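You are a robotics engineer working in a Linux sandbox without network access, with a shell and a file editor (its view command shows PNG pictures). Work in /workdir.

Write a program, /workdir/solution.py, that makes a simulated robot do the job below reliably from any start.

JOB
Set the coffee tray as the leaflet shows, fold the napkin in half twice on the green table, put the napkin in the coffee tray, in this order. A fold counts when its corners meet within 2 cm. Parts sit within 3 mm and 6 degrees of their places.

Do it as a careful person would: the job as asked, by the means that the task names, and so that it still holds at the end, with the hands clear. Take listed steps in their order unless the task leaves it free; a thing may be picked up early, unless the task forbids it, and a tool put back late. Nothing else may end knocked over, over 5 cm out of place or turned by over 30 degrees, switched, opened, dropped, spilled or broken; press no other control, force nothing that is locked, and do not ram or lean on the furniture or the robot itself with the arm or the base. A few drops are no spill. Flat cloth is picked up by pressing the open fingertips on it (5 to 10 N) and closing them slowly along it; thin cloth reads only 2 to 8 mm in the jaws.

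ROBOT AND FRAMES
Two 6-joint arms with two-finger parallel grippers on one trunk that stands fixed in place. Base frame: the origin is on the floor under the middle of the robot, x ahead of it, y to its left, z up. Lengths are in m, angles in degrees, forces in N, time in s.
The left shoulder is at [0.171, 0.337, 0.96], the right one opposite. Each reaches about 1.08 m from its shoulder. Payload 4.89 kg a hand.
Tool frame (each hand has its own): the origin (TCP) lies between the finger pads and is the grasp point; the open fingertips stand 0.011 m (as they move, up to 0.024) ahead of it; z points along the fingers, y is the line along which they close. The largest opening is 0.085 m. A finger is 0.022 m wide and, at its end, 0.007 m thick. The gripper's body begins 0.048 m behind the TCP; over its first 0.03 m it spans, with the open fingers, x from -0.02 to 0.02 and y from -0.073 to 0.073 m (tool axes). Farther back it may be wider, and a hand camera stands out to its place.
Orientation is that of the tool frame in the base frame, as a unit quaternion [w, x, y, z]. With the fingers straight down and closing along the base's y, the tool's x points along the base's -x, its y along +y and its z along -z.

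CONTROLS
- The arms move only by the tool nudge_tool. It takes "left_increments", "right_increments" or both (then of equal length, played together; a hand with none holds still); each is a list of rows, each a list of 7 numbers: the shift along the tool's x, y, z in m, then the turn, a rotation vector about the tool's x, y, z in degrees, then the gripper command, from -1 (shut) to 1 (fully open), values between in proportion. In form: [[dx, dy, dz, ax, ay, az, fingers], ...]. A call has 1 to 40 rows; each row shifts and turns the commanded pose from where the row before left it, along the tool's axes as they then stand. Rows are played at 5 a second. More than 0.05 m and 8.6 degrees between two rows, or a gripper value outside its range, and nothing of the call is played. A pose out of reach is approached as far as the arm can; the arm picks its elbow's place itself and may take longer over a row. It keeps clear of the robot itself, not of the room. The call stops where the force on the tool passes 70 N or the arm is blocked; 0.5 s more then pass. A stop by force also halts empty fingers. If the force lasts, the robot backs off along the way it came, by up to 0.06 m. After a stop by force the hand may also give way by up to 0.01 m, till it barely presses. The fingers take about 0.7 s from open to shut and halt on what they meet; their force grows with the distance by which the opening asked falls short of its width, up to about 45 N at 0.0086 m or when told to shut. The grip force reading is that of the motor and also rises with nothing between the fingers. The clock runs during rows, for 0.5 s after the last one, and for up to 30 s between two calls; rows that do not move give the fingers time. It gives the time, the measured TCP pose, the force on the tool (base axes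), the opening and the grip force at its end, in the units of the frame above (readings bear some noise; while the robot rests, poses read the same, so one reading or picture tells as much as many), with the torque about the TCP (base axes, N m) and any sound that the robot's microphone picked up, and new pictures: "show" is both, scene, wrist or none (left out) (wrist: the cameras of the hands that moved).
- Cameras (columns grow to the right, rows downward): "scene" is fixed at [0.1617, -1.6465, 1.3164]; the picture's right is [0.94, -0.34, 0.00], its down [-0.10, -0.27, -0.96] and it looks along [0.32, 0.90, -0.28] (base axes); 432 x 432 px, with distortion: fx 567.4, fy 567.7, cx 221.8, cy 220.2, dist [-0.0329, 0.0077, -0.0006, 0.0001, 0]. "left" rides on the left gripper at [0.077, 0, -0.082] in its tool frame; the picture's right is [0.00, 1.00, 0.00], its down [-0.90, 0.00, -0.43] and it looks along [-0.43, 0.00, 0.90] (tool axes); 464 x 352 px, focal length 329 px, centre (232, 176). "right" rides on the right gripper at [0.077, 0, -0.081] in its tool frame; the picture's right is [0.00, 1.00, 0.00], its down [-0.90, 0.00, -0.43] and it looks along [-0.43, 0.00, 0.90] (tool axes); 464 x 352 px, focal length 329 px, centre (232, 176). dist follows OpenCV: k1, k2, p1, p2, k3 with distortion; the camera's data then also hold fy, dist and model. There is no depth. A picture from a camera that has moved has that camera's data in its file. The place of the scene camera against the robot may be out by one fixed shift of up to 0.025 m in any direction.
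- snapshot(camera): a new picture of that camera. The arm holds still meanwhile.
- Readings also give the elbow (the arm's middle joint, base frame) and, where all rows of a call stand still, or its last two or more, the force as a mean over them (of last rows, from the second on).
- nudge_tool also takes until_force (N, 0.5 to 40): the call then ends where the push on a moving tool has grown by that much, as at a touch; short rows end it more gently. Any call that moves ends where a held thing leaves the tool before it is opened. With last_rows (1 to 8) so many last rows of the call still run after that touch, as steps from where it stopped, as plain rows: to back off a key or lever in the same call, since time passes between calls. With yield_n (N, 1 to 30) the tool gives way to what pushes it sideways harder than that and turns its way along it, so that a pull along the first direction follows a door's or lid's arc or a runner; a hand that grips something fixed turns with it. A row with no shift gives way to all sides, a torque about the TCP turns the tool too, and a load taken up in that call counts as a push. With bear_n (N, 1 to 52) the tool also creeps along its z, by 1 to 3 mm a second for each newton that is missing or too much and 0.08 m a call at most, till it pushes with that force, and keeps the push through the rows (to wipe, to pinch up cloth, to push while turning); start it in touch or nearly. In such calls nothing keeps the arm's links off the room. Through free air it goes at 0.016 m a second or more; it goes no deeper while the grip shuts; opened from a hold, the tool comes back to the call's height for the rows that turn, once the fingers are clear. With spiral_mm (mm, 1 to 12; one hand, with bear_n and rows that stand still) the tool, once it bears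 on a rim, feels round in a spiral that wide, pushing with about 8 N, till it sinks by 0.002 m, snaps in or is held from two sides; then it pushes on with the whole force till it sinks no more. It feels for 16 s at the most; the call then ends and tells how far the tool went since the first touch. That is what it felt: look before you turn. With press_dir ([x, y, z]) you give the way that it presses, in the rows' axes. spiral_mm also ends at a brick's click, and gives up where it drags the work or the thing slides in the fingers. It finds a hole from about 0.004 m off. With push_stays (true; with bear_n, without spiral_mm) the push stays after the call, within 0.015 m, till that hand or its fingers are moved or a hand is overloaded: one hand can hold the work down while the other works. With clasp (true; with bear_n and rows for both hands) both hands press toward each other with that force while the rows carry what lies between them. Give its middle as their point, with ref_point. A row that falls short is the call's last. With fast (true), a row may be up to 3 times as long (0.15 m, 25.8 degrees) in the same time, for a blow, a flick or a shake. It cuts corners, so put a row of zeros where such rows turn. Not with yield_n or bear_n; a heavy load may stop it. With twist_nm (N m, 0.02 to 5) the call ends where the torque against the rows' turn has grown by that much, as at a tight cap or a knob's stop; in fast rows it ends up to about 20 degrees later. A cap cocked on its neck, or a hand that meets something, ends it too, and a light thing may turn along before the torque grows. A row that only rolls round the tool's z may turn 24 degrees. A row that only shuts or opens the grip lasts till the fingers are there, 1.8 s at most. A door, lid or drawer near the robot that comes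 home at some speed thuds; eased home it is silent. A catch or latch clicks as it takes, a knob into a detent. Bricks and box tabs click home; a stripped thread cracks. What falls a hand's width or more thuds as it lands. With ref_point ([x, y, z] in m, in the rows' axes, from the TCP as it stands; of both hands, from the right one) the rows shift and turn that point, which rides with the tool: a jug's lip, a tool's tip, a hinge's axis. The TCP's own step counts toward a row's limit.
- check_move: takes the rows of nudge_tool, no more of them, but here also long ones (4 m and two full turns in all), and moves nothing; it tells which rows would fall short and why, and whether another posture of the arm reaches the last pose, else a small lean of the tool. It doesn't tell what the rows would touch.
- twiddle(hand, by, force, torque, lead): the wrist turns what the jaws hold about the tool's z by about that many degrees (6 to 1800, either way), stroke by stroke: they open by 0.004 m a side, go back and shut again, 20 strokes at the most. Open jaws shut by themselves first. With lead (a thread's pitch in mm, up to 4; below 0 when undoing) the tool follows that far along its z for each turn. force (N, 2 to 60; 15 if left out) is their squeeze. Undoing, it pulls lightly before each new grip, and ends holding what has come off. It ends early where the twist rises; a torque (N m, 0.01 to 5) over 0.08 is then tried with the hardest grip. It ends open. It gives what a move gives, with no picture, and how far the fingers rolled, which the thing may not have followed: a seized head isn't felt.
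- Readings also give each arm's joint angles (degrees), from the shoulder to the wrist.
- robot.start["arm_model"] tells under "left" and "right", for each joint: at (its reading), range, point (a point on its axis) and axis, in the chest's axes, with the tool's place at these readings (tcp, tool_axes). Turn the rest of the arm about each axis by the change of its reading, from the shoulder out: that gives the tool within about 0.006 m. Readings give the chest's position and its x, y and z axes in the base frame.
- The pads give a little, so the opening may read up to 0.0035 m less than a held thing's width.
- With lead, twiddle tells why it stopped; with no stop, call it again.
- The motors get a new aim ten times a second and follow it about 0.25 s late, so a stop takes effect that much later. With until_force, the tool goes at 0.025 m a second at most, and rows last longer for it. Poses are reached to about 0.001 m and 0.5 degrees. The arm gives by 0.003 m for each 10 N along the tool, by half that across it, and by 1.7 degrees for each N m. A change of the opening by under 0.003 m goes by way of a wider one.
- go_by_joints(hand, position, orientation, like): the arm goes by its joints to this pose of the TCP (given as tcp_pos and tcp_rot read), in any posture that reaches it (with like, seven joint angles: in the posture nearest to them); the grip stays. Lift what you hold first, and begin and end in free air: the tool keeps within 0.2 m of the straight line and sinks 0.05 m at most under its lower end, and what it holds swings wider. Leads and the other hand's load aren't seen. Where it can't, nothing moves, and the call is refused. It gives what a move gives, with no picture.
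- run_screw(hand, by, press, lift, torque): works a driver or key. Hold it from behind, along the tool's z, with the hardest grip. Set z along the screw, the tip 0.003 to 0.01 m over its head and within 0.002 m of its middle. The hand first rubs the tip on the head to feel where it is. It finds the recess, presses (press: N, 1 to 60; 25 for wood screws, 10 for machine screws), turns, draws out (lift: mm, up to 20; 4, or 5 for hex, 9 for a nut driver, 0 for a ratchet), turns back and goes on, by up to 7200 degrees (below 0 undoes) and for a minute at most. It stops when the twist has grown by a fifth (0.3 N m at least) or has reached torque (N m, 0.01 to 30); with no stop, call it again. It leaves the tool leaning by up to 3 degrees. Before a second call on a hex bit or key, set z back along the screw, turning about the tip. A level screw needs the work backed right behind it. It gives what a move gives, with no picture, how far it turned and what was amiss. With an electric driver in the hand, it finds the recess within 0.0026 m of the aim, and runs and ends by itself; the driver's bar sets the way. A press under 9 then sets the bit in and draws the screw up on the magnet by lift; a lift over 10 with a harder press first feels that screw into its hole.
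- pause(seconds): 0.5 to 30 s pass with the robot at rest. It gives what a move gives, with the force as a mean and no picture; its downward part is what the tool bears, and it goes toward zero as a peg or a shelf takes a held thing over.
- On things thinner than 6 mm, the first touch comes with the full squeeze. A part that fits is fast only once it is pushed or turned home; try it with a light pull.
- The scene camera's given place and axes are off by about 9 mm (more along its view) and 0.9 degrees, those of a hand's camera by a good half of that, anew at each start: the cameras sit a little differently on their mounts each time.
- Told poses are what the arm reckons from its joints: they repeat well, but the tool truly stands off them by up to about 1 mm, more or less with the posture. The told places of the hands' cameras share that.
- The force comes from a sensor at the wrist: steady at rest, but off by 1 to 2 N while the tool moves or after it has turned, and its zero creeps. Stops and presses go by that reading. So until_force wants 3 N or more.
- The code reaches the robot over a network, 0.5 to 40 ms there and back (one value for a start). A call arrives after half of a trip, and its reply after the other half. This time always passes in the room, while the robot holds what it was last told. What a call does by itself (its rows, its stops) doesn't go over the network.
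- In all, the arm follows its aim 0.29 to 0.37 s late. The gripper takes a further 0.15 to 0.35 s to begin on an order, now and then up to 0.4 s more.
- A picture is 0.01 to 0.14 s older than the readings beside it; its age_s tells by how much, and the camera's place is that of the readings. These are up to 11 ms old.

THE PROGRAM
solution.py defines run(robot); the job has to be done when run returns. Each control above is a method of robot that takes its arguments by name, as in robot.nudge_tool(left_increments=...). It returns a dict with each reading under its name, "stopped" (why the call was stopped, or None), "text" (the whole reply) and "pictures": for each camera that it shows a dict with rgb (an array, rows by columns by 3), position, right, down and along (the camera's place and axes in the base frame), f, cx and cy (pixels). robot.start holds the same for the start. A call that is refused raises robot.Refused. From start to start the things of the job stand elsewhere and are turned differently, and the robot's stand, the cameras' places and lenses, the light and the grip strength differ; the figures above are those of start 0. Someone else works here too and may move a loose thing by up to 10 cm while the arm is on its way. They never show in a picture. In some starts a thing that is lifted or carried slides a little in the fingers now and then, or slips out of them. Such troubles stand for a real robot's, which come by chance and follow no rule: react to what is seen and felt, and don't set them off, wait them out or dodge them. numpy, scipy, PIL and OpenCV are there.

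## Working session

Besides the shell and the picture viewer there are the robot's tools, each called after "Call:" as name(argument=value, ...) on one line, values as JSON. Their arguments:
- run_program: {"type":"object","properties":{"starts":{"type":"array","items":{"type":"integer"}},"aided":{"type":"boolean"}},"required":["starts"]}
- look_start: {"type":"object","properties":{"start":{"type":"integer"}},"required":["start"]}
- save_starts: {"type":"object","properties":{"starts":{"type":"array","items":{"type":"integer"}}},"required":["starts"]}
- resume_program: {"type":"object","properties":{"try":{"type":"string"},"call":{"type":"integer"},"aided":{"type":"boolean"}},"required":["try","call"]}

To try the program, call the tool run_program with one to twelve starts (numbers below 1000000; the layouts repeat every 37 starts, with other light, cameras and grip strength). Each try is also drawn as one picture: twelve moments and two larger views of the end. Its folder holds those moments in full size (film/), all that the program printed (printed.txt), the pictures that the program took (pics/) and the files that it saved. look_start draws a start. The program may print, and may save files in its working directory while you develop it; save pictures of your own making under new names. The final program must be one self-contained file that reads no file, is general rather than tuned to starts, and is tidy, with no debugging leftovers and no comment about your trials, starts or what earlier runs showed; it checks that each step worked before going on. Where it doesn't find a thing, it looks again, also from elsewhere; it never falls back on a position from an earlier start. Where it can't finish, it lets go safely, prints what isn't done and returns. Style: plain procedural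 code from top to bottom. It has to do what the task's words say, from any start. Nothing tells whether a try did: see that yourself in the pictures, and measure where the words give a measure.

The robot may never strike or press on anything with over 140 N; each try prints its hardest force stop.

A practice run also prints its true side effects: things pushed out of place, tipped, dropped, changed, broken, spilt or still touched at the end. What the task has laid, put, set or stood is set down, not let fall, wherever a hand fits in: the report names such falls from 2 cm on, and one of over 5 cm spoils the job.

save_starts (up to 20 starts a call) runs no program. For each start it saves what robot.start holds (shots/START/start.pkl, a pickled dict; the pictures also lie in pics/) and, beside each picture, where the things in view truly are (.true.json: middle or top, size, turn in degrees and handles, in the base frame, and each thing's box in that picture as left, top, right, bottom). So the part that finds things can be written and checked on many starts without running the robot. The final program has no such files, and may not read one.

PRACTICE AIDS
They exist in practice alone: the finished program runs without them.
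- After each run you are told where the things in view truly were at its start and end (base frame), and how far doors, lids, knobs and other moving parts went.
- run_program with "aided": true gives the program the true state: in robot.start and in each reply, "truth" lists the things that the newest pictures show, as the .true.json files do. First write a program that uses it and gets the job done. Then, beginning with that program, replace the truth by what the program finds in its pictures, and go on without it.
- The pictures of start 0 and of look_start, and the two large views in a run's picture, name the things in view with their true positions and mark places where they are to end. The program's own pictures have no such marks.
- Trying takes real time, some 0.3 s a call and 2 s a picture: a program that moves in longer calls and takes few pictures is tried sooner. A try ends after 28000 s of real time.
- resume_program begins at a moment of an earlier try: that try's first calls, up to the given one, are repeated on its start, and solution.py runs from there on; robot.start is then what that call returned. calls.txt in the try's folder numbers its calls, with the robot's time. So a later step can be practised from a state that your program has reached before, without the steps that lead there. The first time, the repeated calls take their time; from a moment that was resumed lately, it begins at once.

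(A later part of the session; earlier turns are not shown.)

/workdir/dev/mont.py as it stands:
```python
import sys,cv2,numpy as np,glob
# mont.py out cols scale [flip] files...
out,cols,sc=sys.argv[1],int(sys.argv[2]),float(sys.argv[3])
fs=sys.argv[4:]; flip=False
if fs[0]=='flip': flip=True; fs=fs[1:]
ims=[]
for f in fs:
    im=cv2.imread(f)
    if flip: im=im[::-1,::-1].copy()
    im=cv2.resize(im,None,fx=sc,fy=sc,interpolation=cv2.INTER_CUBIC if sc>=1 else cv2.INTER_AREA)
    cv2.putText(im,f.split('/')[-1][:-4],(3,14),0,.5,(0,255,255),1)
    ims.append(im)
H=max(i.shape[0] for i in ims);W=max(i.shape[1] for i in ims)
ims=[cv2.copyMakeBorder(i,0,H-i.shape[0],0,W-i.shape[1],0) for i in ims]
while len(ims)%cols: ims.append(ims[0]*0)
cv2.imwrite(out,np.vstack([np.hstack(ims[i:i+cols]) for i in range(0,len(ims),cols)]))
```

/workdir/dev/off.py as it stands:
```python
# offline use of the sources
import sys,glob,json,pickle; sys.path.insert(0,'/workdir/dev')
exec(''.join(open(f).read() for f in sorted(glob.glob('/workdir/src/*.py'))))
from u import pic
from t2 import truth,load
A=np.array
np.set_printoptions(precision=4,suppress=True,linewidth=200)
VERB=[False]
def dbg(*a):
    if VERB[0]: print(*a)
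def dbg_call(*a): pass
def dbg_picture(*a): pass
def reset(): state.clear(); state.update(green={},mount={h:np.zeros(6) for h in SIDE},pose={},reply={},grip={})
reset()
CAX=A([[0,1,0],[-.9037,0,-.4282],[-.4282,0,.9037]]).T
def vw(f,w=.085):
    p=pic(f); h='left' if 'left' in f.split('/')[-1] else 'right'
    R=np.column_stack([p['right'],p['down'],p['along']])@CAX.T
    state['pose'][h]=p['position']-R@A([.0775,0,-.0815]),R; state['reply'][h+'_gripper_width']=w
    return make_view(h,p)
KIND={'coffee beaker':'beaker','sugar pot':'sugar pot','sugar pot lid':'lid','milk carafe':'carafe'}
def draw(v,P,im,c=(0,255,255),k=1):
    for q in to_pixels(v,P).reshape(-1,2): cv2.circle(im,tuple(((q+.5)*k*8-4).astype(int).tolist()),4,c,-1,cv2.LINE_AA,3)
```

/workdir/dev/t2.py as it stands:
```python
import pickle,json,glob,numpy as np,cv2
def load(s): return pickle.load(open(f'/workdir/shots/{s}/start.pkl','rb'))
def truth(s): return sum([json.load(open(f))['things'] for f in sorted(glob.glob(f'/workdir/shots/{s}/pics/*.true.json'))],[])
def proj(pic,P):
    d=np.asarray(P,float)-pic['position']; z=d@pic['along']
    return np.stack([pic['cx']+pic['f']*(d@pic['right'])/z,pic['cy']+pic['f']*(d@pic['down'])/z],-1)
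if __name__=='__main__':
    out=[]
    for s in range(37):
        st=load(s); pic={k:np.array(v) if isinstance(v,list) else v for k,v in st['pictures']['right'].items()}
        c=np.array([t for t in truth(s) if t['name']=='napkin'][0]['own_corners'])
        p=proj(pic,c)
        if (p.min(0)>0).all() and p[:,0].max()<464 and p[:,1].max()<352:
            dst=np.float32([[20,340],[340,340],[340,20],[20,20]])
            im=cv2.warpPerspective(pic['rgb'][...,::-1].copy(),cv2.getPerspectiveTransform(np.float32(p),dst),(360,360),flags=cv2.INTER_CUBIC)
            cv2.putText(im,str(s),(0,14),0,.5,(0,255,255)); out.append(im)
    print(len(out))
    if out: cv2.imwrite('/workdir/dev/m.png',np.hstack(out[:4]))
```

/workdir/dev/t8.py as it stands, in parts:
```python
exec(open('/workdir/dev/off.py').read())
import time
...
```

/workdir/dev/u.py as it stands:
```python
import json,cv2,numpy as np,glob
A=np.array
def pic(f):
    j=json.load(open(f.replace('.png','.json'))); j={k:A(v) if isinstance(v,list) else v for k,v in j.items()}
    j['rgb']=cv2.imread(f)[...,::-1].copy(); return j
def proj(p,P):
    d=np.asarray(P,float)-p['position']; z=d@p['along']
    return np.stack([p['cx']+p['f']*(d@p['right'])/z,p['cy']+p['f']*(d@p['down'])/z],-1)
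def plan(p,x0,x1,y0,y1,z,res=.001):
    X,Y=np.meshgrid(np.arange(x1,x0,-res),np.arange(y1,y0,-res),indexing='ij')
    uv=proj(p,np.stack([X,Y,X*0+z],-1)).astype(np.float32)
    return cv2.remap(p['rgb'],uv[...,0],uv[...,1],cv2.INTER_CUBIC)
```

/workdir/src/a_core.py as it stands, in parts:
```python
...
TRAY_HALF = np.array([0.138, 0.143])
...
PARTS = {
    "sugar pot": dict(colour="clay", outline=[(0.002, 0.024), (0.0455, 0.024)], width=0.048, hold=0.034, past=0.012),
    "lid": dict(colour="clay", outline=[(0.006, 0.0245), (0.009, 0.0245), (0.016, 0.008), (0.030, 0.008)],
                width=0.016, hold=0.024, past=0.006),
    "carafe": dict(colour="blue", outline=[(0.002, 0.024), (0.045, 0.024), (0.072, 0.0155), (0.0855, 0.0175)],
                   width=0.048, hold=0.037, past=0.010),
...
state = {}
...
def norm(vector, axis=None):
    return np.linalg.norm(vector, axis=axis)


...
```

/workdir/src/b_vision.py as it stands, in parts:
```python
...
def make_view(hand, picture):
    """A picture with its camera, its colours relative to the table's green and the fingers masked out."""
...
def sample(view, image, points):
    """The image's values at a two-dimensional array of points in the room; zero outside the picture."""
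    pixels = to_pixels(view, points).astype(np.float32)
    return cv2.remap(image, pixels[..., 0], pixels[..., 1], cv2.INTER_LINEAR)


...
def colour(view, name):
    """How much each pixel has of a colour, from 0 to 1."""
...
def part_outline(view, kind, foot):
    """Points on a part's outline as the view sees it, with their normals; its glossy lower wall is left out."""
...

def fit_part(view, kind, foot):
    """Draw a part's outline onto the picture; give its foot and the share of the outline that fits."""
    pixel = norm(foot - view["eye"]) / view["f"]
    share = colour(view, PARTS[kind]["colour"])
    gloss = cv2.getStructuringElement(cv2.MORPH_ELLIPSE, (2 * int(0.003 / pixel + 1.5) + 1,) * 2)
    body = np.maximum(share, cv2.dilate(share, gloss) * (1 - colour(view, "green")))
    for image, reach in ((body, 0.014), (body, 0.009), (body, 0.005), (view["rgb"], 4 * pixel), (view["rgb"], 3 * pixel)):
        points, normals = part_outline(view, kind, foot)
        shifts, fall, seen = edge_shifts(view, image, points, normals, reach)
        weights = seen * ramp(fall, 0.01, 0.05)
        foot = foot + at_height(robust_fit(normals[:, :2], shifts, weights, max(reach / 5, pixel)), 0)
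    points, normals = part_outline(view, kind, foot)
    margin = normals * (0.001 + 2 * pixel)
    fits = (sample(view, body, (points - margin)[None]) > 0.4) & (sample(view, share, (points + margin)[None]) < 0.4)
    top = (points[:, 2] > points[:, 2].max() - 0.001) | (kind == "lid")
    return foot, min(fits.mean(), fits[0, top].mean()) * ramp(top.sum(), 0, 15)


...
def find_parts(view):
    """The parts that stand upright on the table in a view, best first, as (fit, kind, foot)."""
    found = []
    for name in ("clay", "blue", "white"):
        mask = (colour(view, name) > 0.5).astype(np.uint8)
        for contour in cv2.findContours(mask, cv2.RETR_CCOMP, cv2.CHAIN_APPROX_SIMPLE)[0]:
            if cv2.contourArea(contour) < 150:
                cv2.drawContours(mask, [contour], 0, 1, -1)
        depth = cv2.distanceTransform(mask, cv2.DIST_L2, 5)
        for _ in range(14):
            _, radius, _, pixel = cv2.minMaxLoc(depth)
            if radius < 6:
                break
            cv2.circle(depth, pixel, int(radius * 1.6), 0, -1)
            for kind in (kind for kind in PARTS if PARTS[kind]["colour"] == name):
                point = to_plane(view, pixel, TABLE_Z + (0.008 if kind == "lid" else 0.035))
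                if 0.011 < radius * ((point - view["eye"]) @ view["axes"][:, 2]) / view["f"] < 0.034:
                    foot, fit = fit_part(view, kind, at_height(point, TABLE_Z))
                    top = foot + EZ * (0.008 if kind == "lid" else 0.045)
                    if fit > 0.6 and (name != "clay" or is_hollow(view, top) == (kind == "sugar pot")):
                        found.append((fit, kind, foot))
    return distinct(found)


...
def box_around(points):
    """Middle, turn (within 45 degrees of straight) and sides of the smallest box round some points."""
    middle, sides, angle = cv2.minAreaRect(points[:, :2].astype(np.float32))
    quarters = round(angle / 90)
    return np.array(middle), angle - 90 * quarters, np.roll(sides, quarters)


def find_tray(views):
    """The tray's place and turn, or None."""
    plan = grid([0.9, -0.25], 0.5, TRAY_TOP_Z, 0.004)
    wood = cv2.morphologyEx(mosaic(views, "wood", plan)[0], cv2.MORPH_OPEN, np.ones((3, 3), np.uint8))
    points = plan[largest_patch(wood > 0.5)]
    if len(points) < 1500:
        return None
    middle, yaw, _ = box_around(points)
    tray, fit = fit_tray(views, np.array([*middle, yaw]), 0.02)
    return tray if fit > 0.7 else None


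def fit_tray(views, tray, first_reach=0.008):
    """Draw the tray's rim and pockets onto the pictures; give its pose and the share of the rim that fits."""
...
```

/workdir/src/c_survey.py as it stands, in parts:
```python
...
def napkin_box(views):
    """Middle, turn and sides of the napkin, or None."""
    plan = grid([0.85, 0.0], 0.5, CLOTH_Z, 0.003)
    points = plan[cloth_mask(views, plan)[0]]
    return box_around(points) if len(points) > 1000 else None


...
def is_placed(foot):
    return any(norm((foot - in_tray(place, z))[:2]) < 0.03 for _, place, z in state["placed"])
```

```bash
cd /workdir; for s in 3 17 22; do echo == $s; grep -v '^  #' runs/021_start$s/log.txt | cut -c1-260; done
```

```text
== 3
calibrated 1916 0.11568808565887156 [-0.701  -0.1745  2.0123] [-0.2183 -0.0305  0.4049]
calibrated 1922 0.26520296412322586 [ 2.3898 -0.7835 -0.152 ] [-0.7888 -0.1882 -0.2759]
survey [ 0.76   -0.4313 -0.1   ] (array([ 0.8199, -0.1107]), 2.436647891998291, array([0.3157, 0.309 ])) 0.5747032408365098
RES parts [('beaker', [0.668, 0.149]), ('beaker', [0.704, 0.279]), ('beaker', [0.816, 0.134]), ('lid', [0.782, 0.399]), ('carafe', [0.934, 0.147]), ('sugar pot', [0.882, 0.325])]
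RES found left sugar pot [0.885  0.3233] fit 1.00 plan [ 0.018 -6.577  0.   ] err [1.0, 1.3]
RES    gripped #41 w 0.0481 ([0.8, -0.3, 20.1], 0) 
RES    lifted #43 w 0.0481 ([-0.1, -0.3, 20.2], 0) 
RES    carried #45 w 0.0481 ([0.4, -0.7, 20.1], 0) 
  stopped stopped in row 7 (left hand): the force on the tool changed by as much as was asked; the commanded pose now li
RES    set down #48 w 0.0481 ([0.1, -0.2, 20.2], 0) 
RES found right sugar pot [0.6133 0.0482] fit 1.00 plan [ 0.018 40.233  0.   ] err [-0.7, -0.8]
RES    gripped #59 w 0.0464 ([-0.8, 0.1, 20.1], 0) 
RES    lifted #61 w 0.0464 ([-0.3, 0.6, 20.1], 0) 
RES    carried #63 w 0.0464 ([-0.9, 0.5, 20.3], 1) 
RES    over #65 w 0.0464 ([-0.8, 0.5, 19.9], 1) [0.8, 0.4]
  stopped stopped in row 8 (right hand): the force on the tool changed by as much as was asked; the commanded pose now l
RES insert sugar pot 0.6 [-0.2, -0.2, 0.7]
RES    seated #67 w 0.0464 ([-1.0, 0.3, 20.4], 1) [0.8, 0.4]
tray [ 0.7605 -0.4318 -0.209 ] 0.9657534246575342
RES end sugar pot ([0.836, -0.323, 0.769], 0, [0.746, 0.792]) [0.76, -0.43, 0.749] -90.0
RES found left lid [0.7833 0.3963] fit 0.97 plan [ 0.018 -1.704  0.   ] err [2.3, 1.3]
RES    gripped #80 w 0.0176 ([2.3, 0.3, 27.1], 0) 
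RES    lifted #82 w 0.0176 ([2.2, -0.4, 27.5], 0) 
RES    carried #84 w 0.0173 ([2.3, -0.7, 25.4], 2) 
  stopped stopped in row 7 (left hand): the force on the tool changed by as much as was asked; the commanded pose now li
RES    set down #87 w 0.0173 ([1.7, -0.8, 26.0], 2) 
RES found right lid [0.6126 0.0502] fit 0.94 plan [ 0.018 40.233  0.   ] err [0.6, -0.8]
RES    gripped #98 w 0.0176 ([0.4, 0.1, 26.7], 0) 
RES    lifted #100 w 0.0176 ([0.5, 0.3, 26.7], 0) 
RES    carried #102 w 0.0176 ([-1.0, -0.1, 26.4], 1) 
RES    over #104 w 0.0176 ([-0.2, 1.0, 26.0], 1) [0.1, 1.1]
  stopped stopped in row 6 (right hand): the force on the tool changed by as much as was asked; the commanded pose now l
RES insert lid -1.4 [-0.8, 0.7, 1.6]
RES    seated #106 w 0.0176 ([0.3, 0.7, 26.6], 0) [0.1, 1.1]
tray [ 0.7605 -0.4316 -0.2166] 0.9726027397260274
RES end lid ([0.836, -0.324, 0.8], 0, [0.785, 0.815]) [0.76, -0.43, 0.749] -90.0
RES found left carafe [0.937  0.1461] fit 0.89 plan [  0.016 -17.358   7.   ] err [1.0, 1.1]
RES    gripped #119 w 0.0475 ([0.5, -0.1, 5.7], 0) 
RES    lifted #121 w 0.0475 ([0.3, 0.3, 5.1], 0) 
RES    carried #123 w 0.0475 ([0.8, 0.2, 5.6], 1) 
  stopped stopped in row 6 (left hand): the force on the tool changed by as much as was asked; the commanded pose now li
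RES    set down #126 w 0.0475 ([0.6, 0.3, 5.7], 0) 
RES found right carafe [0.6136 0.0486] fit 0.86 plan [ 0.018 40.233  0.   ] err [-0.4, -1.4]
RES    gripped #137 w 0.0475 ([-0.7, -0.0, 4.9], 0) 
RES    lifted #139 w 0.0475 ([-1.2, -0.4, 4.9], 0) 
RES    carried #141 w 0.0472 ([-0.2, 0.2, 4.8], 1) 
RES    over #143 w 0.0472 ([-0.1, 0.6, 4.8], 0) [0.1, 0.6]
  stopped stopped in row 7 (right hand): the force on the tool changed by as much as was asked; the commanded pose now l
RES insert carafe 7.1 [0.1, -0.7, -0.1]
  stopped stopped in row 5 (right hand): it sank and bears again, or is held from two sides; the commanded pose is now t
RES spiral carafe 0.4 time: 213.4
left_tcp_pos: [0.5021, 0.6208, 0.9996]
left_tcp_rot: [-0.001, 0.003, 1.0, -0.002]
left_ft_force: [-1.4, -0.6, -0.9]
left_mean force: [-1.69, -0.47, -1.19]
left_moment: [0.06, -0.24, -0.01]
left_gripper_width: 0.0848
left_grasp_force: 0.0
left_joint angles: [-40.5, 0.4, 0.0, 111.0, 111.2,
RES    seated #146 w 0.0472 ([-0.4, 0.7, 5.2], 0) [0.1, 2.6]
tray [ 0.7606 -0.4313 -0.2739] 0.9452054794520548
RES end carafe ([0.746, -0.321, 0.789], 0, [0.746, 0.832]) [0.761, -0.43, 0.749] -90.0
RES found right beaker [0.6674 0.1472] fit 0.96 plan [ 0.018 43.091  0.   ] err [-0.6, -0.8]
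RES    gripped #158 w 0.0475 ([-1.1, 0.1, 16.0], 0) 
RES    lifted #160 w 0.0475 ([-1.2, 0.1, 15.8], 0) 
RES    carried #162 w 0.0468 ([-0.7, 0.7, 16.0], 0) 
RES    over #164 w 0.0468 ([-0.9, 0.1, 15.2], 0) [1.0, 0.1]
  stopped stopped in row 7 (right hand): the force on the tool changed by as much as was asked; the commanded pose now l
RES insert beaker 6.9 [0.3, -0.7, 0.5]
  stopped stopped in row 5 (right hand): it sank and bears again, or is held from two sides; the commanded pose is now t
RES spiral beaker -0.1 time: 247.4
left_tcp_pos: [0.5021, 0.6209, 0.9996]
left_tcp_rot: [-0.001, 0.003, 1.0, -0.002]
left_ft_force: [-1.7, -0.6, -1.4]
left_mean force: [-1.54, -0.29, -1.28]
left_moment: [0.07, -0.26, 0.0]
left_gripper_width: 0.0848
left_grasp_force: 0.1
left_joint angles: [-40.5, 0.4, 0.0, 111.0, 111.2, 8
RES    seated #167 w 0.0468 ([-0.4, -0.1, 15.7], 0) [1.0, -2.9]
tray [ 0.7635 -0.4348  0.1932] 0.952054794520548
RES end beaker ([0.659, -0.339, 0.774], 0, [0.746, 0.802]) [0.763, -0.433, 0.749] -90.0
RES found right beaker [0.8149 0.1306] fit 0.91 plan [ 0.016 36.213  7.   ] err [-0.1, -1.4]
RES    gripped #179 w 0.0464 ([-0.3, 0.5, 17.0], 0) 
RES    lifted #181 w 0.0464 ([3.6, -0.1, 45.2], 0) 
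RES    carried #183 w 0.0464 ([3.7, 0.4, 45.0], 0) 
RES    over #185 w 0.0464 ([2.3, -1.1, 40.0], 7) [3.5, -0.8]
  stopped stopped in row 3 (right hand): the force on the tool changed by as much as was asked; the commanded pose now l
RES insert beaker 29.3 [0.1, 0.4, -1.8]
RES spiral beaker 21.5 time: 293.4
left_tcp_pos: [0.5019, 0.6209, 0.9995]
left_tcp_rot: [-0.001, 0.003, 1.0, -0.002]
left_ft_force: [-1.7, -0.8, -1.1]
left_mean force: [-1.7, -0.42, -1.23]
left_moment: [0.11, -0.26, 0.01]
left_gripper_width: 0.0848
left_grasp_force: 0.0
left_joint angles: [-40.5, 0.4, 0.0, 111.1, 111.2, 8
RES    seated #188 w 0.0464 ([4.9, 0.5, 37.9], 1) [1.5, 0.2]
tray [ 0.7645 -0.4388 -1.3312] 0.9452054794520548
RES end beaker ([0.662, -0.436, 0.774], 0, [0.746, 0.802]) [0.764, -0.437, 0.749] -91.0
RES found right beaker [0.7054 0.2789] fit 0.90 plan [ 0.014 47.348 14.   ] err [0.4, -1.1]
RES    gripped #200 w 0.0472 ([2.0, 1.0, 17.9], 0) 
RES    lifted #202 w 0.0472 ([1.8, 0.2, 18.1], 0) 
RES    carried #204 w 0.0472 ([1.9, 0.1, 17.5], 0) 
RES    over #206 w 0.0464 ([-3.1, 0.4, 0.0], 0) [3.5, 0.4]
  stopped stopped in row 2 (right hand): the force on the tool changed by as much as was asked; the commanded pose now l
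RES insert beaker 37.5 [0.3, 0.6, 1.9]
RES spiral beaker 37.6 time: 340.8
left_tcp_pos: [0.5019, 0.6209, 0.9992]
left_tcp_rot: [-0.001, 0.003, 1.0, -0.002]
left_ft_force: [-1.8, -0.4, -1.4]
left_mean force: [-1.81, -0.49, -1.27]
left_moment: [0.04, -0.28, 0.0]
left_gripper_width: 0.0848
left_grasp_force: 0.1
left_joint angles: [-40.5, 0.4, 0.0, 111.1, 111.2, 8
RES    seated #209 w 0.0464 ([-3.0, -0.1, -0.1], 1) [3.5, 0.4]
tray [ 0.7647 -0.4386 -1.3224] 0.9183673469387755
RES end beaker ([0.662, -0.435, 0.774], 0, [0.746, 0.802]) [0.764, -0.437, 0.749] -91.0
RES parts []
RES ERR no beaker was found standing on the table
== 17
calibrated 1980 0.15635200386133857 [-2.495  -1.4271 -2.1603] [-0.0665  0.4115  0.1911]
calibrated 1816 0.11921262470715455 [ 3.5089 -1.4439 -0.3725] [0.7299 0.5619 0.1746]
survey [ 0.7595 -0.2316 -0.1276] (array([0.785 , 0.0865]), 0.0, array([0.312, 0.309])) 0.5752342986064307
RES parts [('sugar pot', [0.79, 0.555]), ('beaker', [0.778, 0.414]), ('beaker', [0.673, 0.362]), ('lid', [0.696, 0.589]), ('beaker', [0.912, 0.31]), ('carafe', [0.779, 0.331])]
RES found left sugar pot [0.7906 0.5583] fit 1.00 plan [ 0.018 10.489  0.   ] err [-0.4, 1.3]
RES    gripped #47 w 0.0472 ([-0.7, 0.4, 19.7], 0) 
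RES    lifted #49 w 0.0472 ([0.5, -0.3, 20.3], 0) 
RES    carried #51 w 0.0472 ([-0.6, 0.4, 20.1], 0) 
  stopped stopped in row 6 (left hand): the force on the tool changed by as much as was asked; the commanded pose now li
RES    set down #54 w 0.0472 ([-0.1, 0.3, 19.6], 0) 
RES found right sugar pot [0.6159 0.2899] fit 1.00 plan [ 0.018 52.033  0.   ] err [-0.1, -2.1]
RES    gripped #65 w 0.0475 ([-1.5, -1.1, 20.2], 0) 
RES    lifted #67 w 0.0475 ([-0.9, -0.9, 20.7], 0) 
RES    carried #69 w 0.0475 ([-1.6, -0.7, 20.0], 0) 
RES    over #71 w 0.0475 ([-2.1, -0.2, 19.9], 0) [2.3, 0.8]
  stopped stopped in row 8 (right hand): the force on the tool changed by as much as was asked; the commanded pose now l
RES insert sugar pot 0.6 [0.5, 0.8, 0.4]
RES    seated #73 w 0.0475 ([-1.6, -0.5, 20.4], 0) [2.3, 0.8]
tray [ 0.7606 -0.232  -0.3276] 0.9793103448275862
RES end sugar pot ([0.837, -0.123, 0.769], 0, [0.746, 0.792]) [0.761, -0.23, 0.749] -90.0
RES found left lid [0.6975 0.5893] fit 0.97 plan [ 0.018 14.839  0.   ] err [0.5, 1.3]
RES    gripped #86 w 0.0176 ([1.1, 0.9, 26.8], 0) 
RES    lifted #88 w 0.0176 ([1.5, -0.1, 26.6], 0) 
RES    carried #90 w 0.0176 ([1.2, 0.1, 26.5], 1) 
  stopped stopped in row 7 (left hand): the force on the tool changed by as much as was asked; the commanded pose now li
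RES    set down #93 w 0.0176 ([0.9, 0.1, 26.6], 0) 
RES found right lid [0.6153 0.2917] fit 0.93 plan [ 0.018 52.033  0.   ] err [0.3, -0.3]
RES    gripped #104 w 0.0173 ([-0.7, -0.7, 27.0], 0) 
RES    lifted #106 w 0.0173 ([-1.2, -1.1, 27.3], 0) 
RES    carried #108 w 0.0173 ([-1.4, -0.9, 27.1], 0) 
RES    over #110 w 0.0173 ([-1.4, -1.1, 27.0], 0) [1.8, -0.6]
  stopped stopped in row 6 (right hand): the force on the tool changed by as much as was asked; the commanded pose now l
RES insert lid -0.8 [-0.5, -0.6, 1.3]
RES    seated #112 w 0.0173 ([-0.8, 0.0, 27.2], 0) [0.8, 0.4]
tray [ 0.761  -0.232  -0.4966] 0.9793103448275862
RES end lid ([0.838, -0.124, 0.8], 0, [0.785, 0.815]) [0.761, -0.231, 0.749] -90.0
RES found left carafe [0.7813 0.3309] fit 0.78 plan [  0.016 -47.085   0.   ] err [0.3, -0.1]
RES    gripped #125 w 0.0481 ([0.6, 0.7, 5.1], 0) 
RES    lifted #127 w 0.0481 ([0.7, 0.6, 5.1], 0) 
RES    carried #129 w 0.0481 ([0.4, -0.3, 5.2], 0) 
  stopped stopped in row 6 (left hand): the force on the tool changed by as much as was asked; the commanded pose now li
RES    set down #132 w 0.0481 ([0.6, 0.1, 4.5], 0) 
RES found right carafe [0.6158 0.29  ] fit 0.72 plan [ 0.018 52.033  0.   ] err [0.8, -1.0]
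RES    gripped #143 w 0.0475 ([-0.8, -0.1, 5.3], 0) 
RES    lifted #145 w 0.0475 ([-0.7, -0.8, 5.9], 0) 
RES    carried #147 w 0.0475 ([-0.0, -0.9, 5.6], 1) 
RES    over #149 w 0.0475 ([0.0, -0.9, 5.7], 1) [0.1, -1.1]
  stopped stopped in row 7 (right hand): the force on the tool changed by as much as was asked; the commanded pose now l
RES insert carafe 0.9 [0.5, 0.1, 0.8]
RES    seated #151 w 0.0475 ([0.1, -0.3, 5.7], 0) [0.1, -0.1]
tray [ 0.7616 -0.2327 -0.5482] 0.9375
RES end carafe ([0.747, -0.124, 0.789], 0, [0.746, 0.832]) [0.761, -0.231, 0.749] -90.0
RES found left beaker [0.6736 0.3621] fit 0.97 plan [ 0.018 -5.439  0.   ] err [0.6, 1.1]
RES    gripped #164 w 0.0481 ([0.2, 0.7, 16.1], 0) 
RES    lifted #166 w 0.0481 ([-0.3, 0.2, 16.5], 0) 
RES    carried #168 w 0.0481 ([0.2, 0.2, 16.6], 0) 
  stopped stopped in row 6 (left hand): the force on the tool changed by as much as was asked; the commanded pose now li
RES    set down #171 w 0.0481 ([0.1, 0.2, 16.0], 0) 
RES found right beaker [0.6156 0.2904] fit 0.98 plan [ 0.018 52.033  0.   ] err [0.6, -0.6]
RES    gripped #182 w 0.0475 ([-0.5, -1.0, 16.2], 0) 
RES    lifted #184 w 0.0475 ([0.0, -0.5, 16.9], 0) 
RES    carried #186 w 0.0475 ([-0.9, -1.2, 16.6], 0) 
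RES    over #188 w 0.0475 ([-1.2, -0.6, 17.5], 1) [1.5, 0.0]
  stopped stopped in row 7 (right hand): the force on the tool changed by as much as was asked; the commanded pose now l
RES insert beaker 1.0 [0.1, 1.0, 0.0]
RES    seated #190 w 0.0475 ([-0.5, -0.4, 16.8], 0) [0.5, 0.0]
tray [ 0.7617 -0.2333 -0.4695] 0.9586206896551724
RES end beaker ([0.66, -0.137, 0.774], 0, [0.746, 0.802]) [0.762, -0.232, 0.749] -90.0
RES found left beaker [0.7794 0.414 ] fit 0.96 plan [ 0.018 -0.515  0.   ] err [0.4, 1.0]
RES    gripped #203 w 0.0475 ([0.9, 0.2, 15.9], 0) 
RES    lifted #205 w 0.0475 ([1.3, 0.8, 15.6], 0) 
RES    carried #207 w 0.0475 ([1.0, -0.0, 16.5], 0) 
  stopped stopped in row 6 (left hand): the force on the tool changed by as much as was asked; the commanded pose now li
RES    set down #210 w 0.0475 ([0.7, 0.4, 15.7], 0) 
RES found right beaker [0.6151 0.2913] fit 0.99 plan [ 0.018 52.033  0.   ] err [0.1, -1.7]
RES    gripped #221 w 0.0481 ([-1.0, -0.7, 15.9], 0) 
RES    lifted #223 w 0.0481 ([-0.5, -0.8, 16.1], 0) 
RES    carried #225 w 0.0481 ([-1.0, -0.4, 16.2], 0) 
RES    over #227 w 0.0481 ([-1.1, -0.2, 16.0], 0) [1.3, 0.4]
  stopped stopped in row 8 (right hand): the force on the tool changed by as much as was asked; the commanded pose now l
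RES insert beaker 0.4 [-0.3, 0.4, 0.1]
RES    seated #229 w 0.0481 ([-0.9, 0.3, 16.2], 0) [1.3, 0.4]
tray [ 0.7624 -0.2336 -0.3148] 0.9793103448275862
RES end beaker ([0.66, -0.232, 0.774], 0, [0.746, 0.802]) [0.762, -0.232, 0.749] -90.0
RES found left beaker [0.9147 0.312 ] fit 0.96 plan [ 0.018 -7.343  0.   ] err [0.7, 1.0]
RES    gripped #242 w 0.0464 ([1.0, 0.6, 16.4], 0) 
RES    lifted #244 w 0.0464 ([0.9, 0.8, 16.6], 0) 
RES    carried #246 w 0.0464 ([1.0, -0.6, 16.6], 0) 
  stopped stopped in row 7 (left hand): the force on the tool changed by as much as was asked; the commanded pose now li
RES    set down #249 w 0.0464 ([0.7, -0.3, 15.8], 0) 
RES found right beaker [0.6152 0.2902] fit 1.00 plan [ 0.018 52.033  0.   ] err [0.2, -0.8]
RES    gripped #260 w 0.0472 ([0.1, -0.5, 16.0], 0) 
RES    lifted #262 w 0.0472 ([-0.4, -0.8, 16.1], 0) 
RES    carried #264 w 0.0472 ([-0.4, -0.1, 15.9], 0) 
RES    over #266 w 0.0472 ([-1.1, -0.2, 16.0], 0) [1.1, -0.3]
  stopped stopped in row 8 (right hand): the force on the tool changed by as much as was asked; the commanded pose now l
RES insert beaker 0.4 [0.3, 0.3, 0.3]
RES    seated #268 w 0.0472 ([-1.0, -0.3, 16.2], 0) [1.1, -0.3]
tray [ 0.7625 -0.2336 -0.3199] 0.9379310344827586
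RES end beaker ([0.66, -0.328, 0.774], 0, [0.746, 0.802]) [0.763, -0.232, 0.749] -90.0
== 22
calibrated 1992 0.10316193107967608 [-0.1218 -4.3728 -2.7021] [-0.4366  0.2688  0.055 ]
calibrated 2048 0.07668969419006438 [ 0.2406  0.8552 -9.2878] [ 0.0948 -0.0843 -0.4678]
survey [ 0.7606 -0.3295 -0.1327] (array([ 0.8397, -0.0054]), -4.170433044433594, array([0.3127, 0.3114])) 0.5770586877043027
RES parts [('beaker', [0.78, 0.479]), ('beaker', [0.818, 0.24]), ('carafe', [0.768, 0.315]), ('sugar pot', [0.675, 0.31]), ('lid', [0.9, 0.313]), ('beaker', [0.975, 0.39])]
RES found right sugar pot [0.6776 0.3079] fit 1.00 plan [ 0.014 49.903 14.   ] err [1.6, 0.9]
RES    gripped #42 w 0.0473 ([4.4, 0.8, 21.2], 0) 
RES    lifted #44 w 0.0473 ([3.9, 1.0, 21.1], 0) 
RES    carried #46 w 0.0462 ([3.3, 0.8, 21.8], 1) 
RES    over #48 w 0.0462 ([3.9, 0.9, 22.1], 1) [-0.8, 0.7]
  stopped stopped in row 7 (right hand): the force on the tool changed by as much as was asked; the commanded pose now l
RES insert sugar pot 0.8 [-0.1, -0.4, 1.4]
RES    seated #50 w 0.0462 ([2.8, 0.7, 22.3], 1) [0.2, 0.7]
tray [ 0.7613 -0.3294 -0.1788] 0.9727891156462585
RES end sugar pot ([0.836, -0.221, 0.769], 0, [0.746, 0.792]) [0.76, -0.33, 0.749] -90.0
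RES found left lid [0.9001 0.3127] fit 0.96 plan [ 0.018 -7.248  0.   ] err [1.1, -0.3]
RES    gripped #63 w 0.0177 ([1.2, 0.0, 26.9], 0) 
RES    lifted #65 w 0.0177 ([1.0, 0.2, 26.6], 0) 
RES    carried #67 w 0.0177 ([0.8, -1.0, 25.8], 0) 
  stopped stopped in row 7 (left hand): the force on the tool changed by as much as was asked; the commanded pose now li
RES    set down #70 w 0.0177 ([1.4, -0.4, 26.8], 0) 
RES found right lid [0.6176 0.1565] fit 0.96 plan [ 0.018 45.89   0.   ] err [2.6, 1.5]
RES    gripped #81 w 0.0 ([-44.5, 35.5, 26.9], 0) 
RES parts [('beaker', [0.781, 0.479]), ('beaker', [0.974, 0.391]), ('carafe', [0.77, 0.316]), ('beaker', [0.818, 0.24])]
RES ERR no lid was found standing on the table
```

```bash
cd /workdir; P=runs/021_start3/pics; python dev/mont.py dev/m.png 4 .75 $P/{059,065,098,104,137,143,179,181,183,185,188,164}_right.png; grep -A12 'found right lid' runs/021_start22/log.txt | cut -c1-200; P=runs/021_start22/pics; python dev/mont.py dev/m2.png 4 .75 $(ls $P/*.png | awk -F/ '$NF>="076"' | head -8) runs/021_start{0,11,13}/pics/003_right.png runs/021_start0/pics/005_right.png
```

```text
RES found right lid [0.6176 0.1565] fit 0.96 plan [ 0.018 45.89   0.   ] err [2.6, 1.5]
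  #77 118.4 right [0.6176 0.1565 0.798 ] -> [0.6175, 0.156, 0.7979] [-0.6, -0.1, 1.4] 0.0405 0.1 
  #78 120.0 right [0.6176 0.1565 0.782 ] -> [0.6175, 0.1561, 0.7818] [-0.3, 0.1, 0.5] 0.0405 0.0 {'until_force': 8}
  #79 122.4 right [0.6176 0.1564 0.7819] -> [0.6174, 0.1562, 0.7818] [-0.3, -0.2, 0.4] 0.0044 0.1 
  #80 123.9 right [0.6175 0.1563 0.7819] -> [0.6174, 0.1562, 0.7818] [0.1, -0.4, 0.3] 0.0 27.5 
  #81 picture right
RES    gripped #81 w 0.0 ([-44.5, 35.5, 26.9], 0) 
  #82 126.6 right [0.6175 0.1563 0.7819] -> [0.6174, 0.1562, 0.7818] [0.2, -0.2, 0.2] 0.0299 0.1 
  #83 128.1 right [0.6175 0.1563 0.8268] -> [0.6177, 0.1562, 0.8261] [0.0, 0.1, -0.5] 0.0299 0.0 
  #84 129.8 right [0.6175 0.1562 0.89  ] -> [0.6179, 0.1564, 0.8897] [-0.1, 0.0, -0.4] 0.0853 0.0 
  #85 133.9 right [ 0.5  -0.62  1.  ] -> [0.5008, -0.6201, 1.0017] [1.1, -0.8, -1.1] 0.0853 0.1 
  #86 136.8 left [0.6998 0.2661 1.0452] -> [0.6996, 0.2657, 1.0453] [0.3, 0.6, 1.9] 0.0853 0.1 
  #87 picture left[ WARN:0@0.009] global loadsave.cpp:275 findDecoder imread_('runs/021_start3/pics/059_right.png'): can't open/read file: check file path/integrity
Traceback (most recent call last):
  File "/workdir/dev/mont.py", line 10, in <module>
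    im=cv2.resize(im,None,fx=sc,fy=sc,interpolation=cv2.INTER_CUBIC if sc>=1 else cv2.INTER_AREA)
cv2.error: OpenCV(4.12.0) /io/opencv/modules/imgproc/src/resize.cpp:4208: error: (-215:Assertion failed) !ssize.empty() in function 'resize'

[ WARN:0@0.087] global loadsave.cpp:275 findDecoder imread_('runs/021_start0/pics/005_right.png'): can't open/read file: check file path/integrity
Traceback (most recent call last):
  File "/workdir/dev/mont.py", line 10, in <module>
    im=cv2.resize(im,None,fx=sc,fy=sc,interpolation=cv2.INTER_CUBIC if sc>=1 else cv2.INTER_AREA)
cv2.error: OpenCV(4.12.0) /io/opencv/modules/imgproc/src/resize.cpp:4208: error: (-215:Assertion failed) !ssize.empty() in function 'resize'
```

View /workdir/dev/m.png

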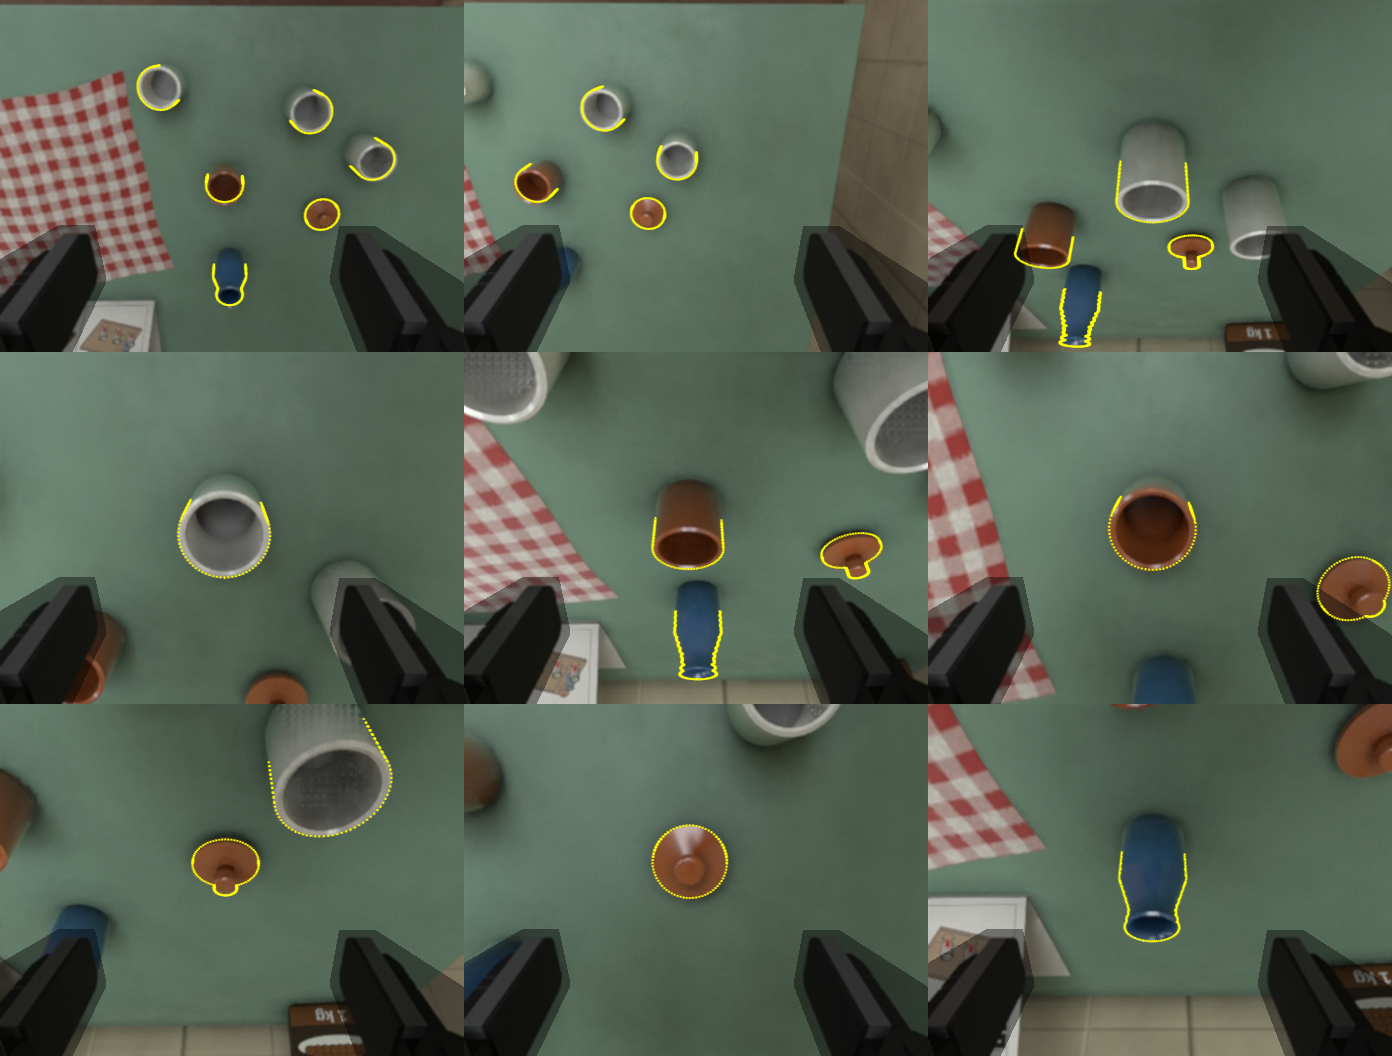

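View /workdir/dev/m2.png

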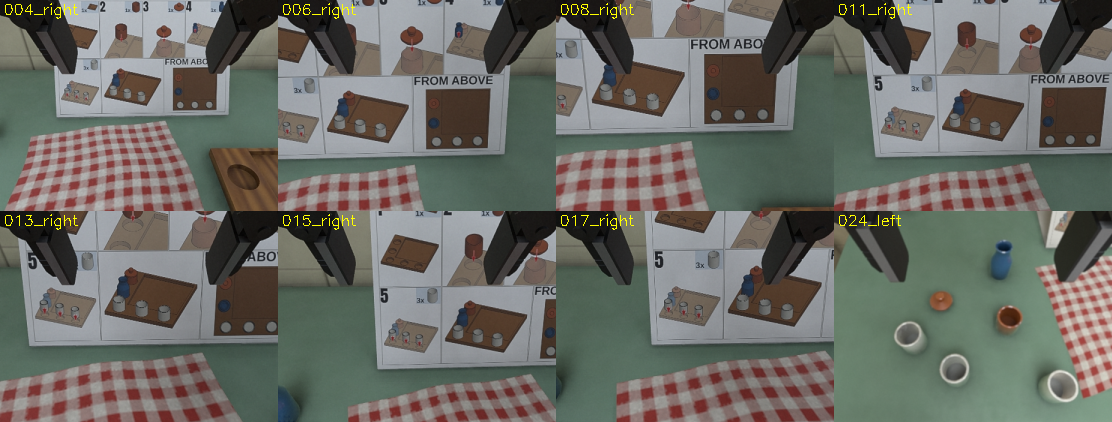

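```bash
cd /workdir; cat >> dev/off.py <<'E'
def runviews(run):
    V=pickle.load(open(run+'/views.pkl','rb')); fs=[f for f in sorted(glob.glob(run+'/pics/*.png'),key=lambda f:int(f.split('/')[-1].split('_')[0])) if '/000_' not in f]
    assert len(fs)==len(V),(len(fs),len(V))
    for (n,d),f in zip(V.items(),fs): d['file']=f
    return V
def rv(d,mount=None):
    h=d['hand']; state['pose'][h]=d['pose']; state['reply'][h+'_gripper_width']=d['width']; state['mount'][h]=d['mount'] if mount is None else mount; state.update(d['state'])
    return make_view(h,pic(d['file']))
def sheet(ims,cols,sc=1,out='/workdir/dev/m.png'):
    ims=[cv2.resize(i,None,fx=sc,fy=sc,interpolation=cv2.INTER_AREA if sc<1 else cv2.INTER_CUBIC) for i in ims]
    while len(ims)%cols: ims.append(ims[0]*0)
    cv2.imwrite(out,np.vstack([np.hstack(ims[i:i+cols]) for i in range(0,len(ims),cols)]))
def bgr(v,t=None):
    im=np.uint8(v['rgb'][...,::-1]).copy()
    if t is not None: cv2.putText(im,str(t),(3,18),0,.65,(0,255,255),2)
    return im
E
cat > dev/pv.py <<'E'
exec(open('/workdir/dev/off.py').read())
# pv.py cols scale run:n,n,n-n ...
ims=[]
for a in sys.argv[3:]:
    run,ns=a.split(':'); V=runviews('runs/'+run.replace('_','_start'))
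    for n in ns.split(','):
        lo,hi=map(int,(n.split('-')*2)[:2])
        ims+=[bgr(rv(V[k]),'%s #%d'%(run[4:],k)) for k in V if lo<=k<=hi]
sheet(ims,int(sys.argv[1]),float(sys.argv[2]))
E
python dev/pv.py 4 .75 021_22:76-91 021_0:3-5 021_11:3-5; cp dev/m.png dev/m2.png;  python dev/pv.py 4 .75 021_3:59,65,98,104,137,143,179-188,164
```

```text
(no output)
```

View /workdir/dev/m.png

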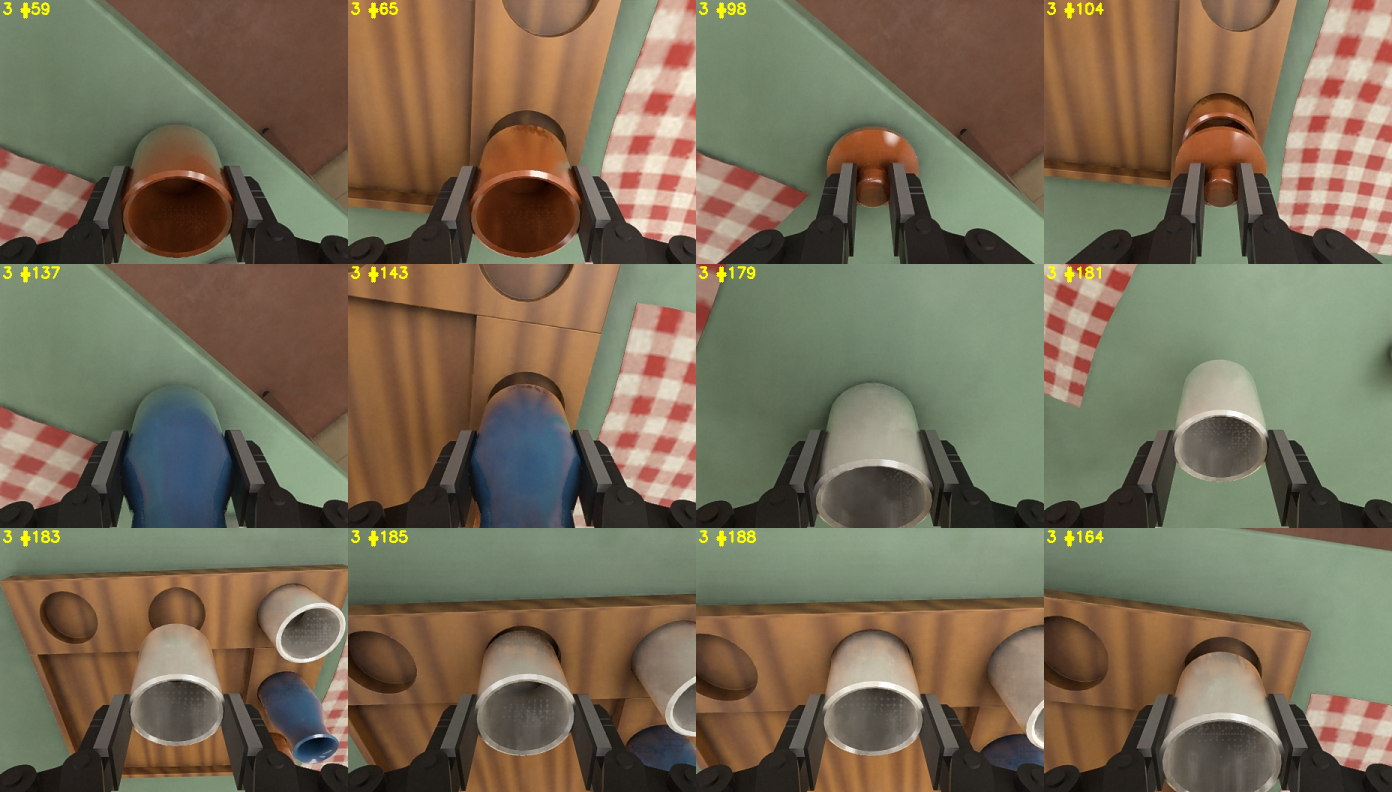

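View /workdir/dev/m2.png

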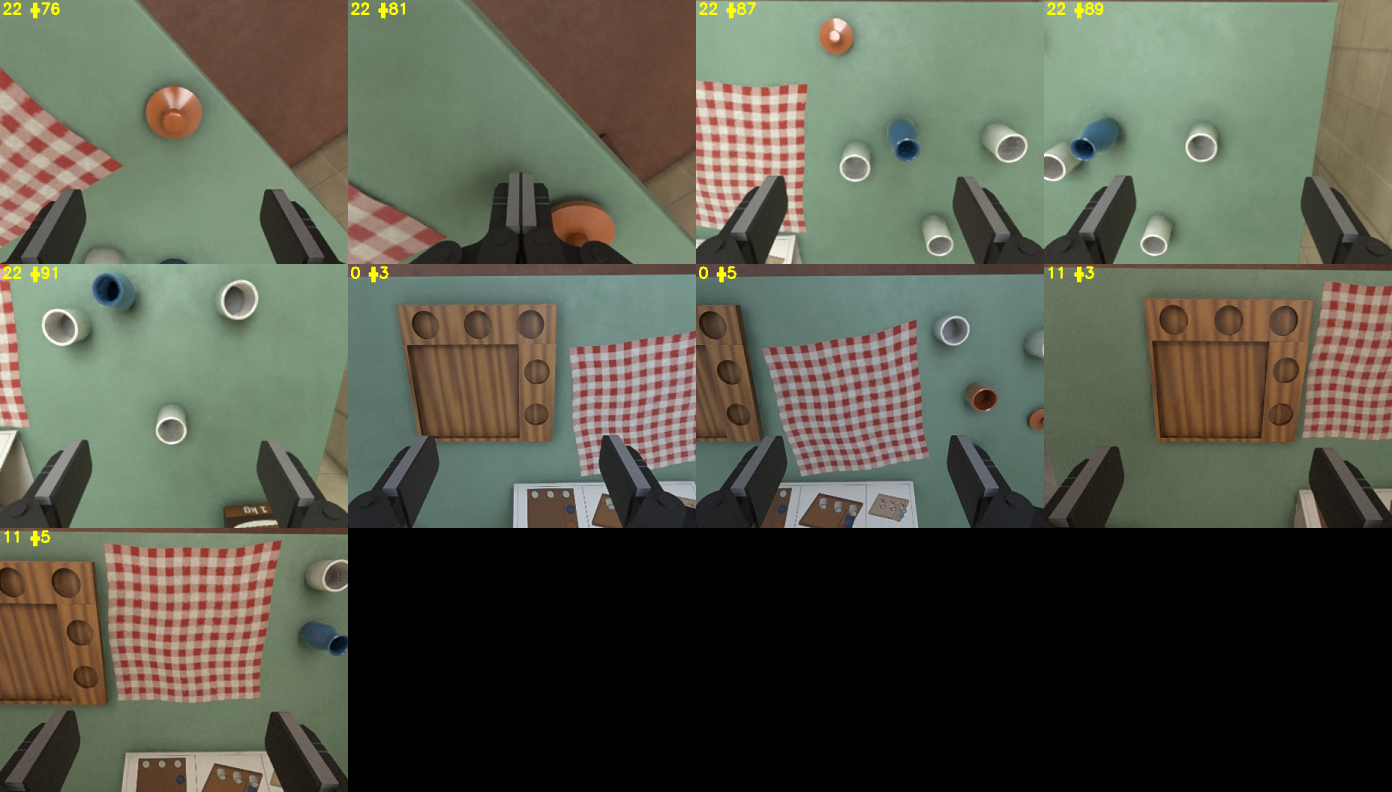

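```bash
cd /workdir; python - <<'E'
s=open('src/b_vision.py').read()
old=s[s.index('def fit_part'):s.index('    for image, reach in ((body')]
s=s.replace(old,'''def with_gloss(view, share, size):
    """A colour's share, grown by `size` pixels over the highlights beside it."""
    disc = cv2.getStructuringElement(cv2.MORPH_ELLIPSE, (2 * int(size) + 1,) * 2)
    return np.maximum(share, cv2.dilate(share, disc) * (1 - colour(view, "green")))


def fit_part(view, kind, foot):
    """Draw a part's outline onto the picture; give its foot and the share of the outline that fits."""
    pixel = norm(foot - view["eye"]) / view["f"]
    share = colour(view, PARTS[kind]["colour"])
    body = with_gloss(view, share, 0.004 / pixel + 1.5)
''')
old=s[s.index('        mask = (colour(view, name) > 0.5)'):s.index('        depth = cv2.distanceTransform')]
s=s.replace(old,'''        mask = (with_gloss(view, colour(view, name), 1 if name == "white" else 5) > 0.5).astype(np.uint8)
''')
s=s.replace('''    middle, yaw, _ = box_around(points)
    tray, fit = fit_tray(views, np.array([*middle, yaw]), 0.02)
    return tray if fit > 0.7 else None''','''    middle, yaw, sides = box_around(points)
    return np.array([*middle, yaw]) if abs(sides - 2 * TRAY_HALF).max() < 0.03 else None''')
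open('src/b_vision.py','w').write(s)
E
cat > dev/t9.py <<'E'
exec(open('/workdir/dev/off.py').read())
for s in (0,11,13,3,17,22):
    reset(); V=runviews(f'runs/021_start{s}'); vs=[rv(d) for d in list(V.values())[:2]]
    print(s,find_tray(vs),napkin_box(vs))
E
python dev/t9.py
cat > dev/t10.py <<'E'
exec(open('/workdir/dev/off.py').read())
# part detection over all calibrated, open-hand, high views
bad=[]; tot=0; E={}
for run in sum([sorted(glob.glob('runs/%s_*'%a)) for a in sys.argv[1:]],[]):
    reset()
    for n,d in runviews(run).items():
        if not d['mount'].any() or d['width']<.08 or not d['truth']: continue
        v=rv(d)
        if v['eye'][2]<1.08: continue
        T=[(KIND[t['name']],A(t['centre'])) for t in d['truth'] if t['name'] in KIND and t['foot_top_z'][0]<.743]
        if not T: continue
        F=[f for f in find_parts(v) if f[0]>.75]; msg=[]
        for k,c in T:
            P=c+A([[.03,0,0],[-.03,0,0],[0,.03,0],[0,-.03,0],[0,0,.04]]); vis=sample(v,v['free'],P[None]).min()>.5
            m=[f for f in F if norm((f[2]-c)[:2])<.015 and f[1]==k]; tot+=vis
            if vis and not m: msg.append('miss '+k)
            if m: E.setdefault(k,[]).append((m[0][2]-c)[:2])
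        for f in F:
            if not any(norm((f[2]-A(t['centre']))[:2])<.015 and KIND[t['name']]==f[1] for t in d['truth'] if t['name'] in KIND) and not is_placed(f[2]): msg.append('false %s %.2f'%(f[1],f[0]))
        if msg:
            print(run,n,msg); im=bgr(v,'%s #%d'%(run[-7:],n))
            for f in F: draw(v,part_outline(v,f[1],f[2])[0],im)
            bad.append(im)
print(tot,len(bad),{k:(np.mean(e,0).round(4)*1000,np.std(e,0).round(4)*1000) for k,e in E.items()})
if bad: sheet(bad[:12],4,.75)
E
python dev/t10.py 021
```

```text
0 [ 0.76  -0.376  0.   ] (array([ 0.8266, -0.0407]), 9.162345886230469, array([0.3074, 0.3034]))
11 [ 0.758 -0.282  0.   ] (array([0.743 , 0.0295]), 0.0, array([0.318, 0.309]))
13 [ 0.858 -0.274  0.   ] (array([0.9192, 0.0645]), -1.86767578125, array([0.315 , 0.3197]))
3 [ 0.76 -0.43  0.  ] (array([ 0.8196, -0.1124]), 2.9814608097076416, array([0.313 , 0.3094]))
17 [ 0.76  -0.232  0.   ] (array([0.785, 0.082]), 0.0, array([0.312, 0.306]))
22 [ 0.762 -0.33   0.   ] (array([ 0.838 , -0.0082]), -5.946868896484375, array([0.3134, 0.3075]))
runs/021_start17 32 ['miss beaker']
runs/021_start17 36 ['miss beaker']
runs/021_start22 32 ['miss sugar pot', 'false lid 1.00']
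runs/021_start22 34 ['miss beaker']
runs/021_start22 91 ['miss beaker', 'miss carafe']
runs/021_start22 93 ['miss beaker']
runs/021_start22 97 ['miss beaker']
57 7 {'beaker': (array([-0.5, -0.1]), array([1.2, 1.3])), 'sugar pot': (array([-2.6,  0.4]), array([1.3, 2.6])), 'lid': (array([0.7, 0.8]), array([0.8, 1.6])), 'carafe': (array([-1.5,  0. ]), array([1.4, 0.7]))}
```

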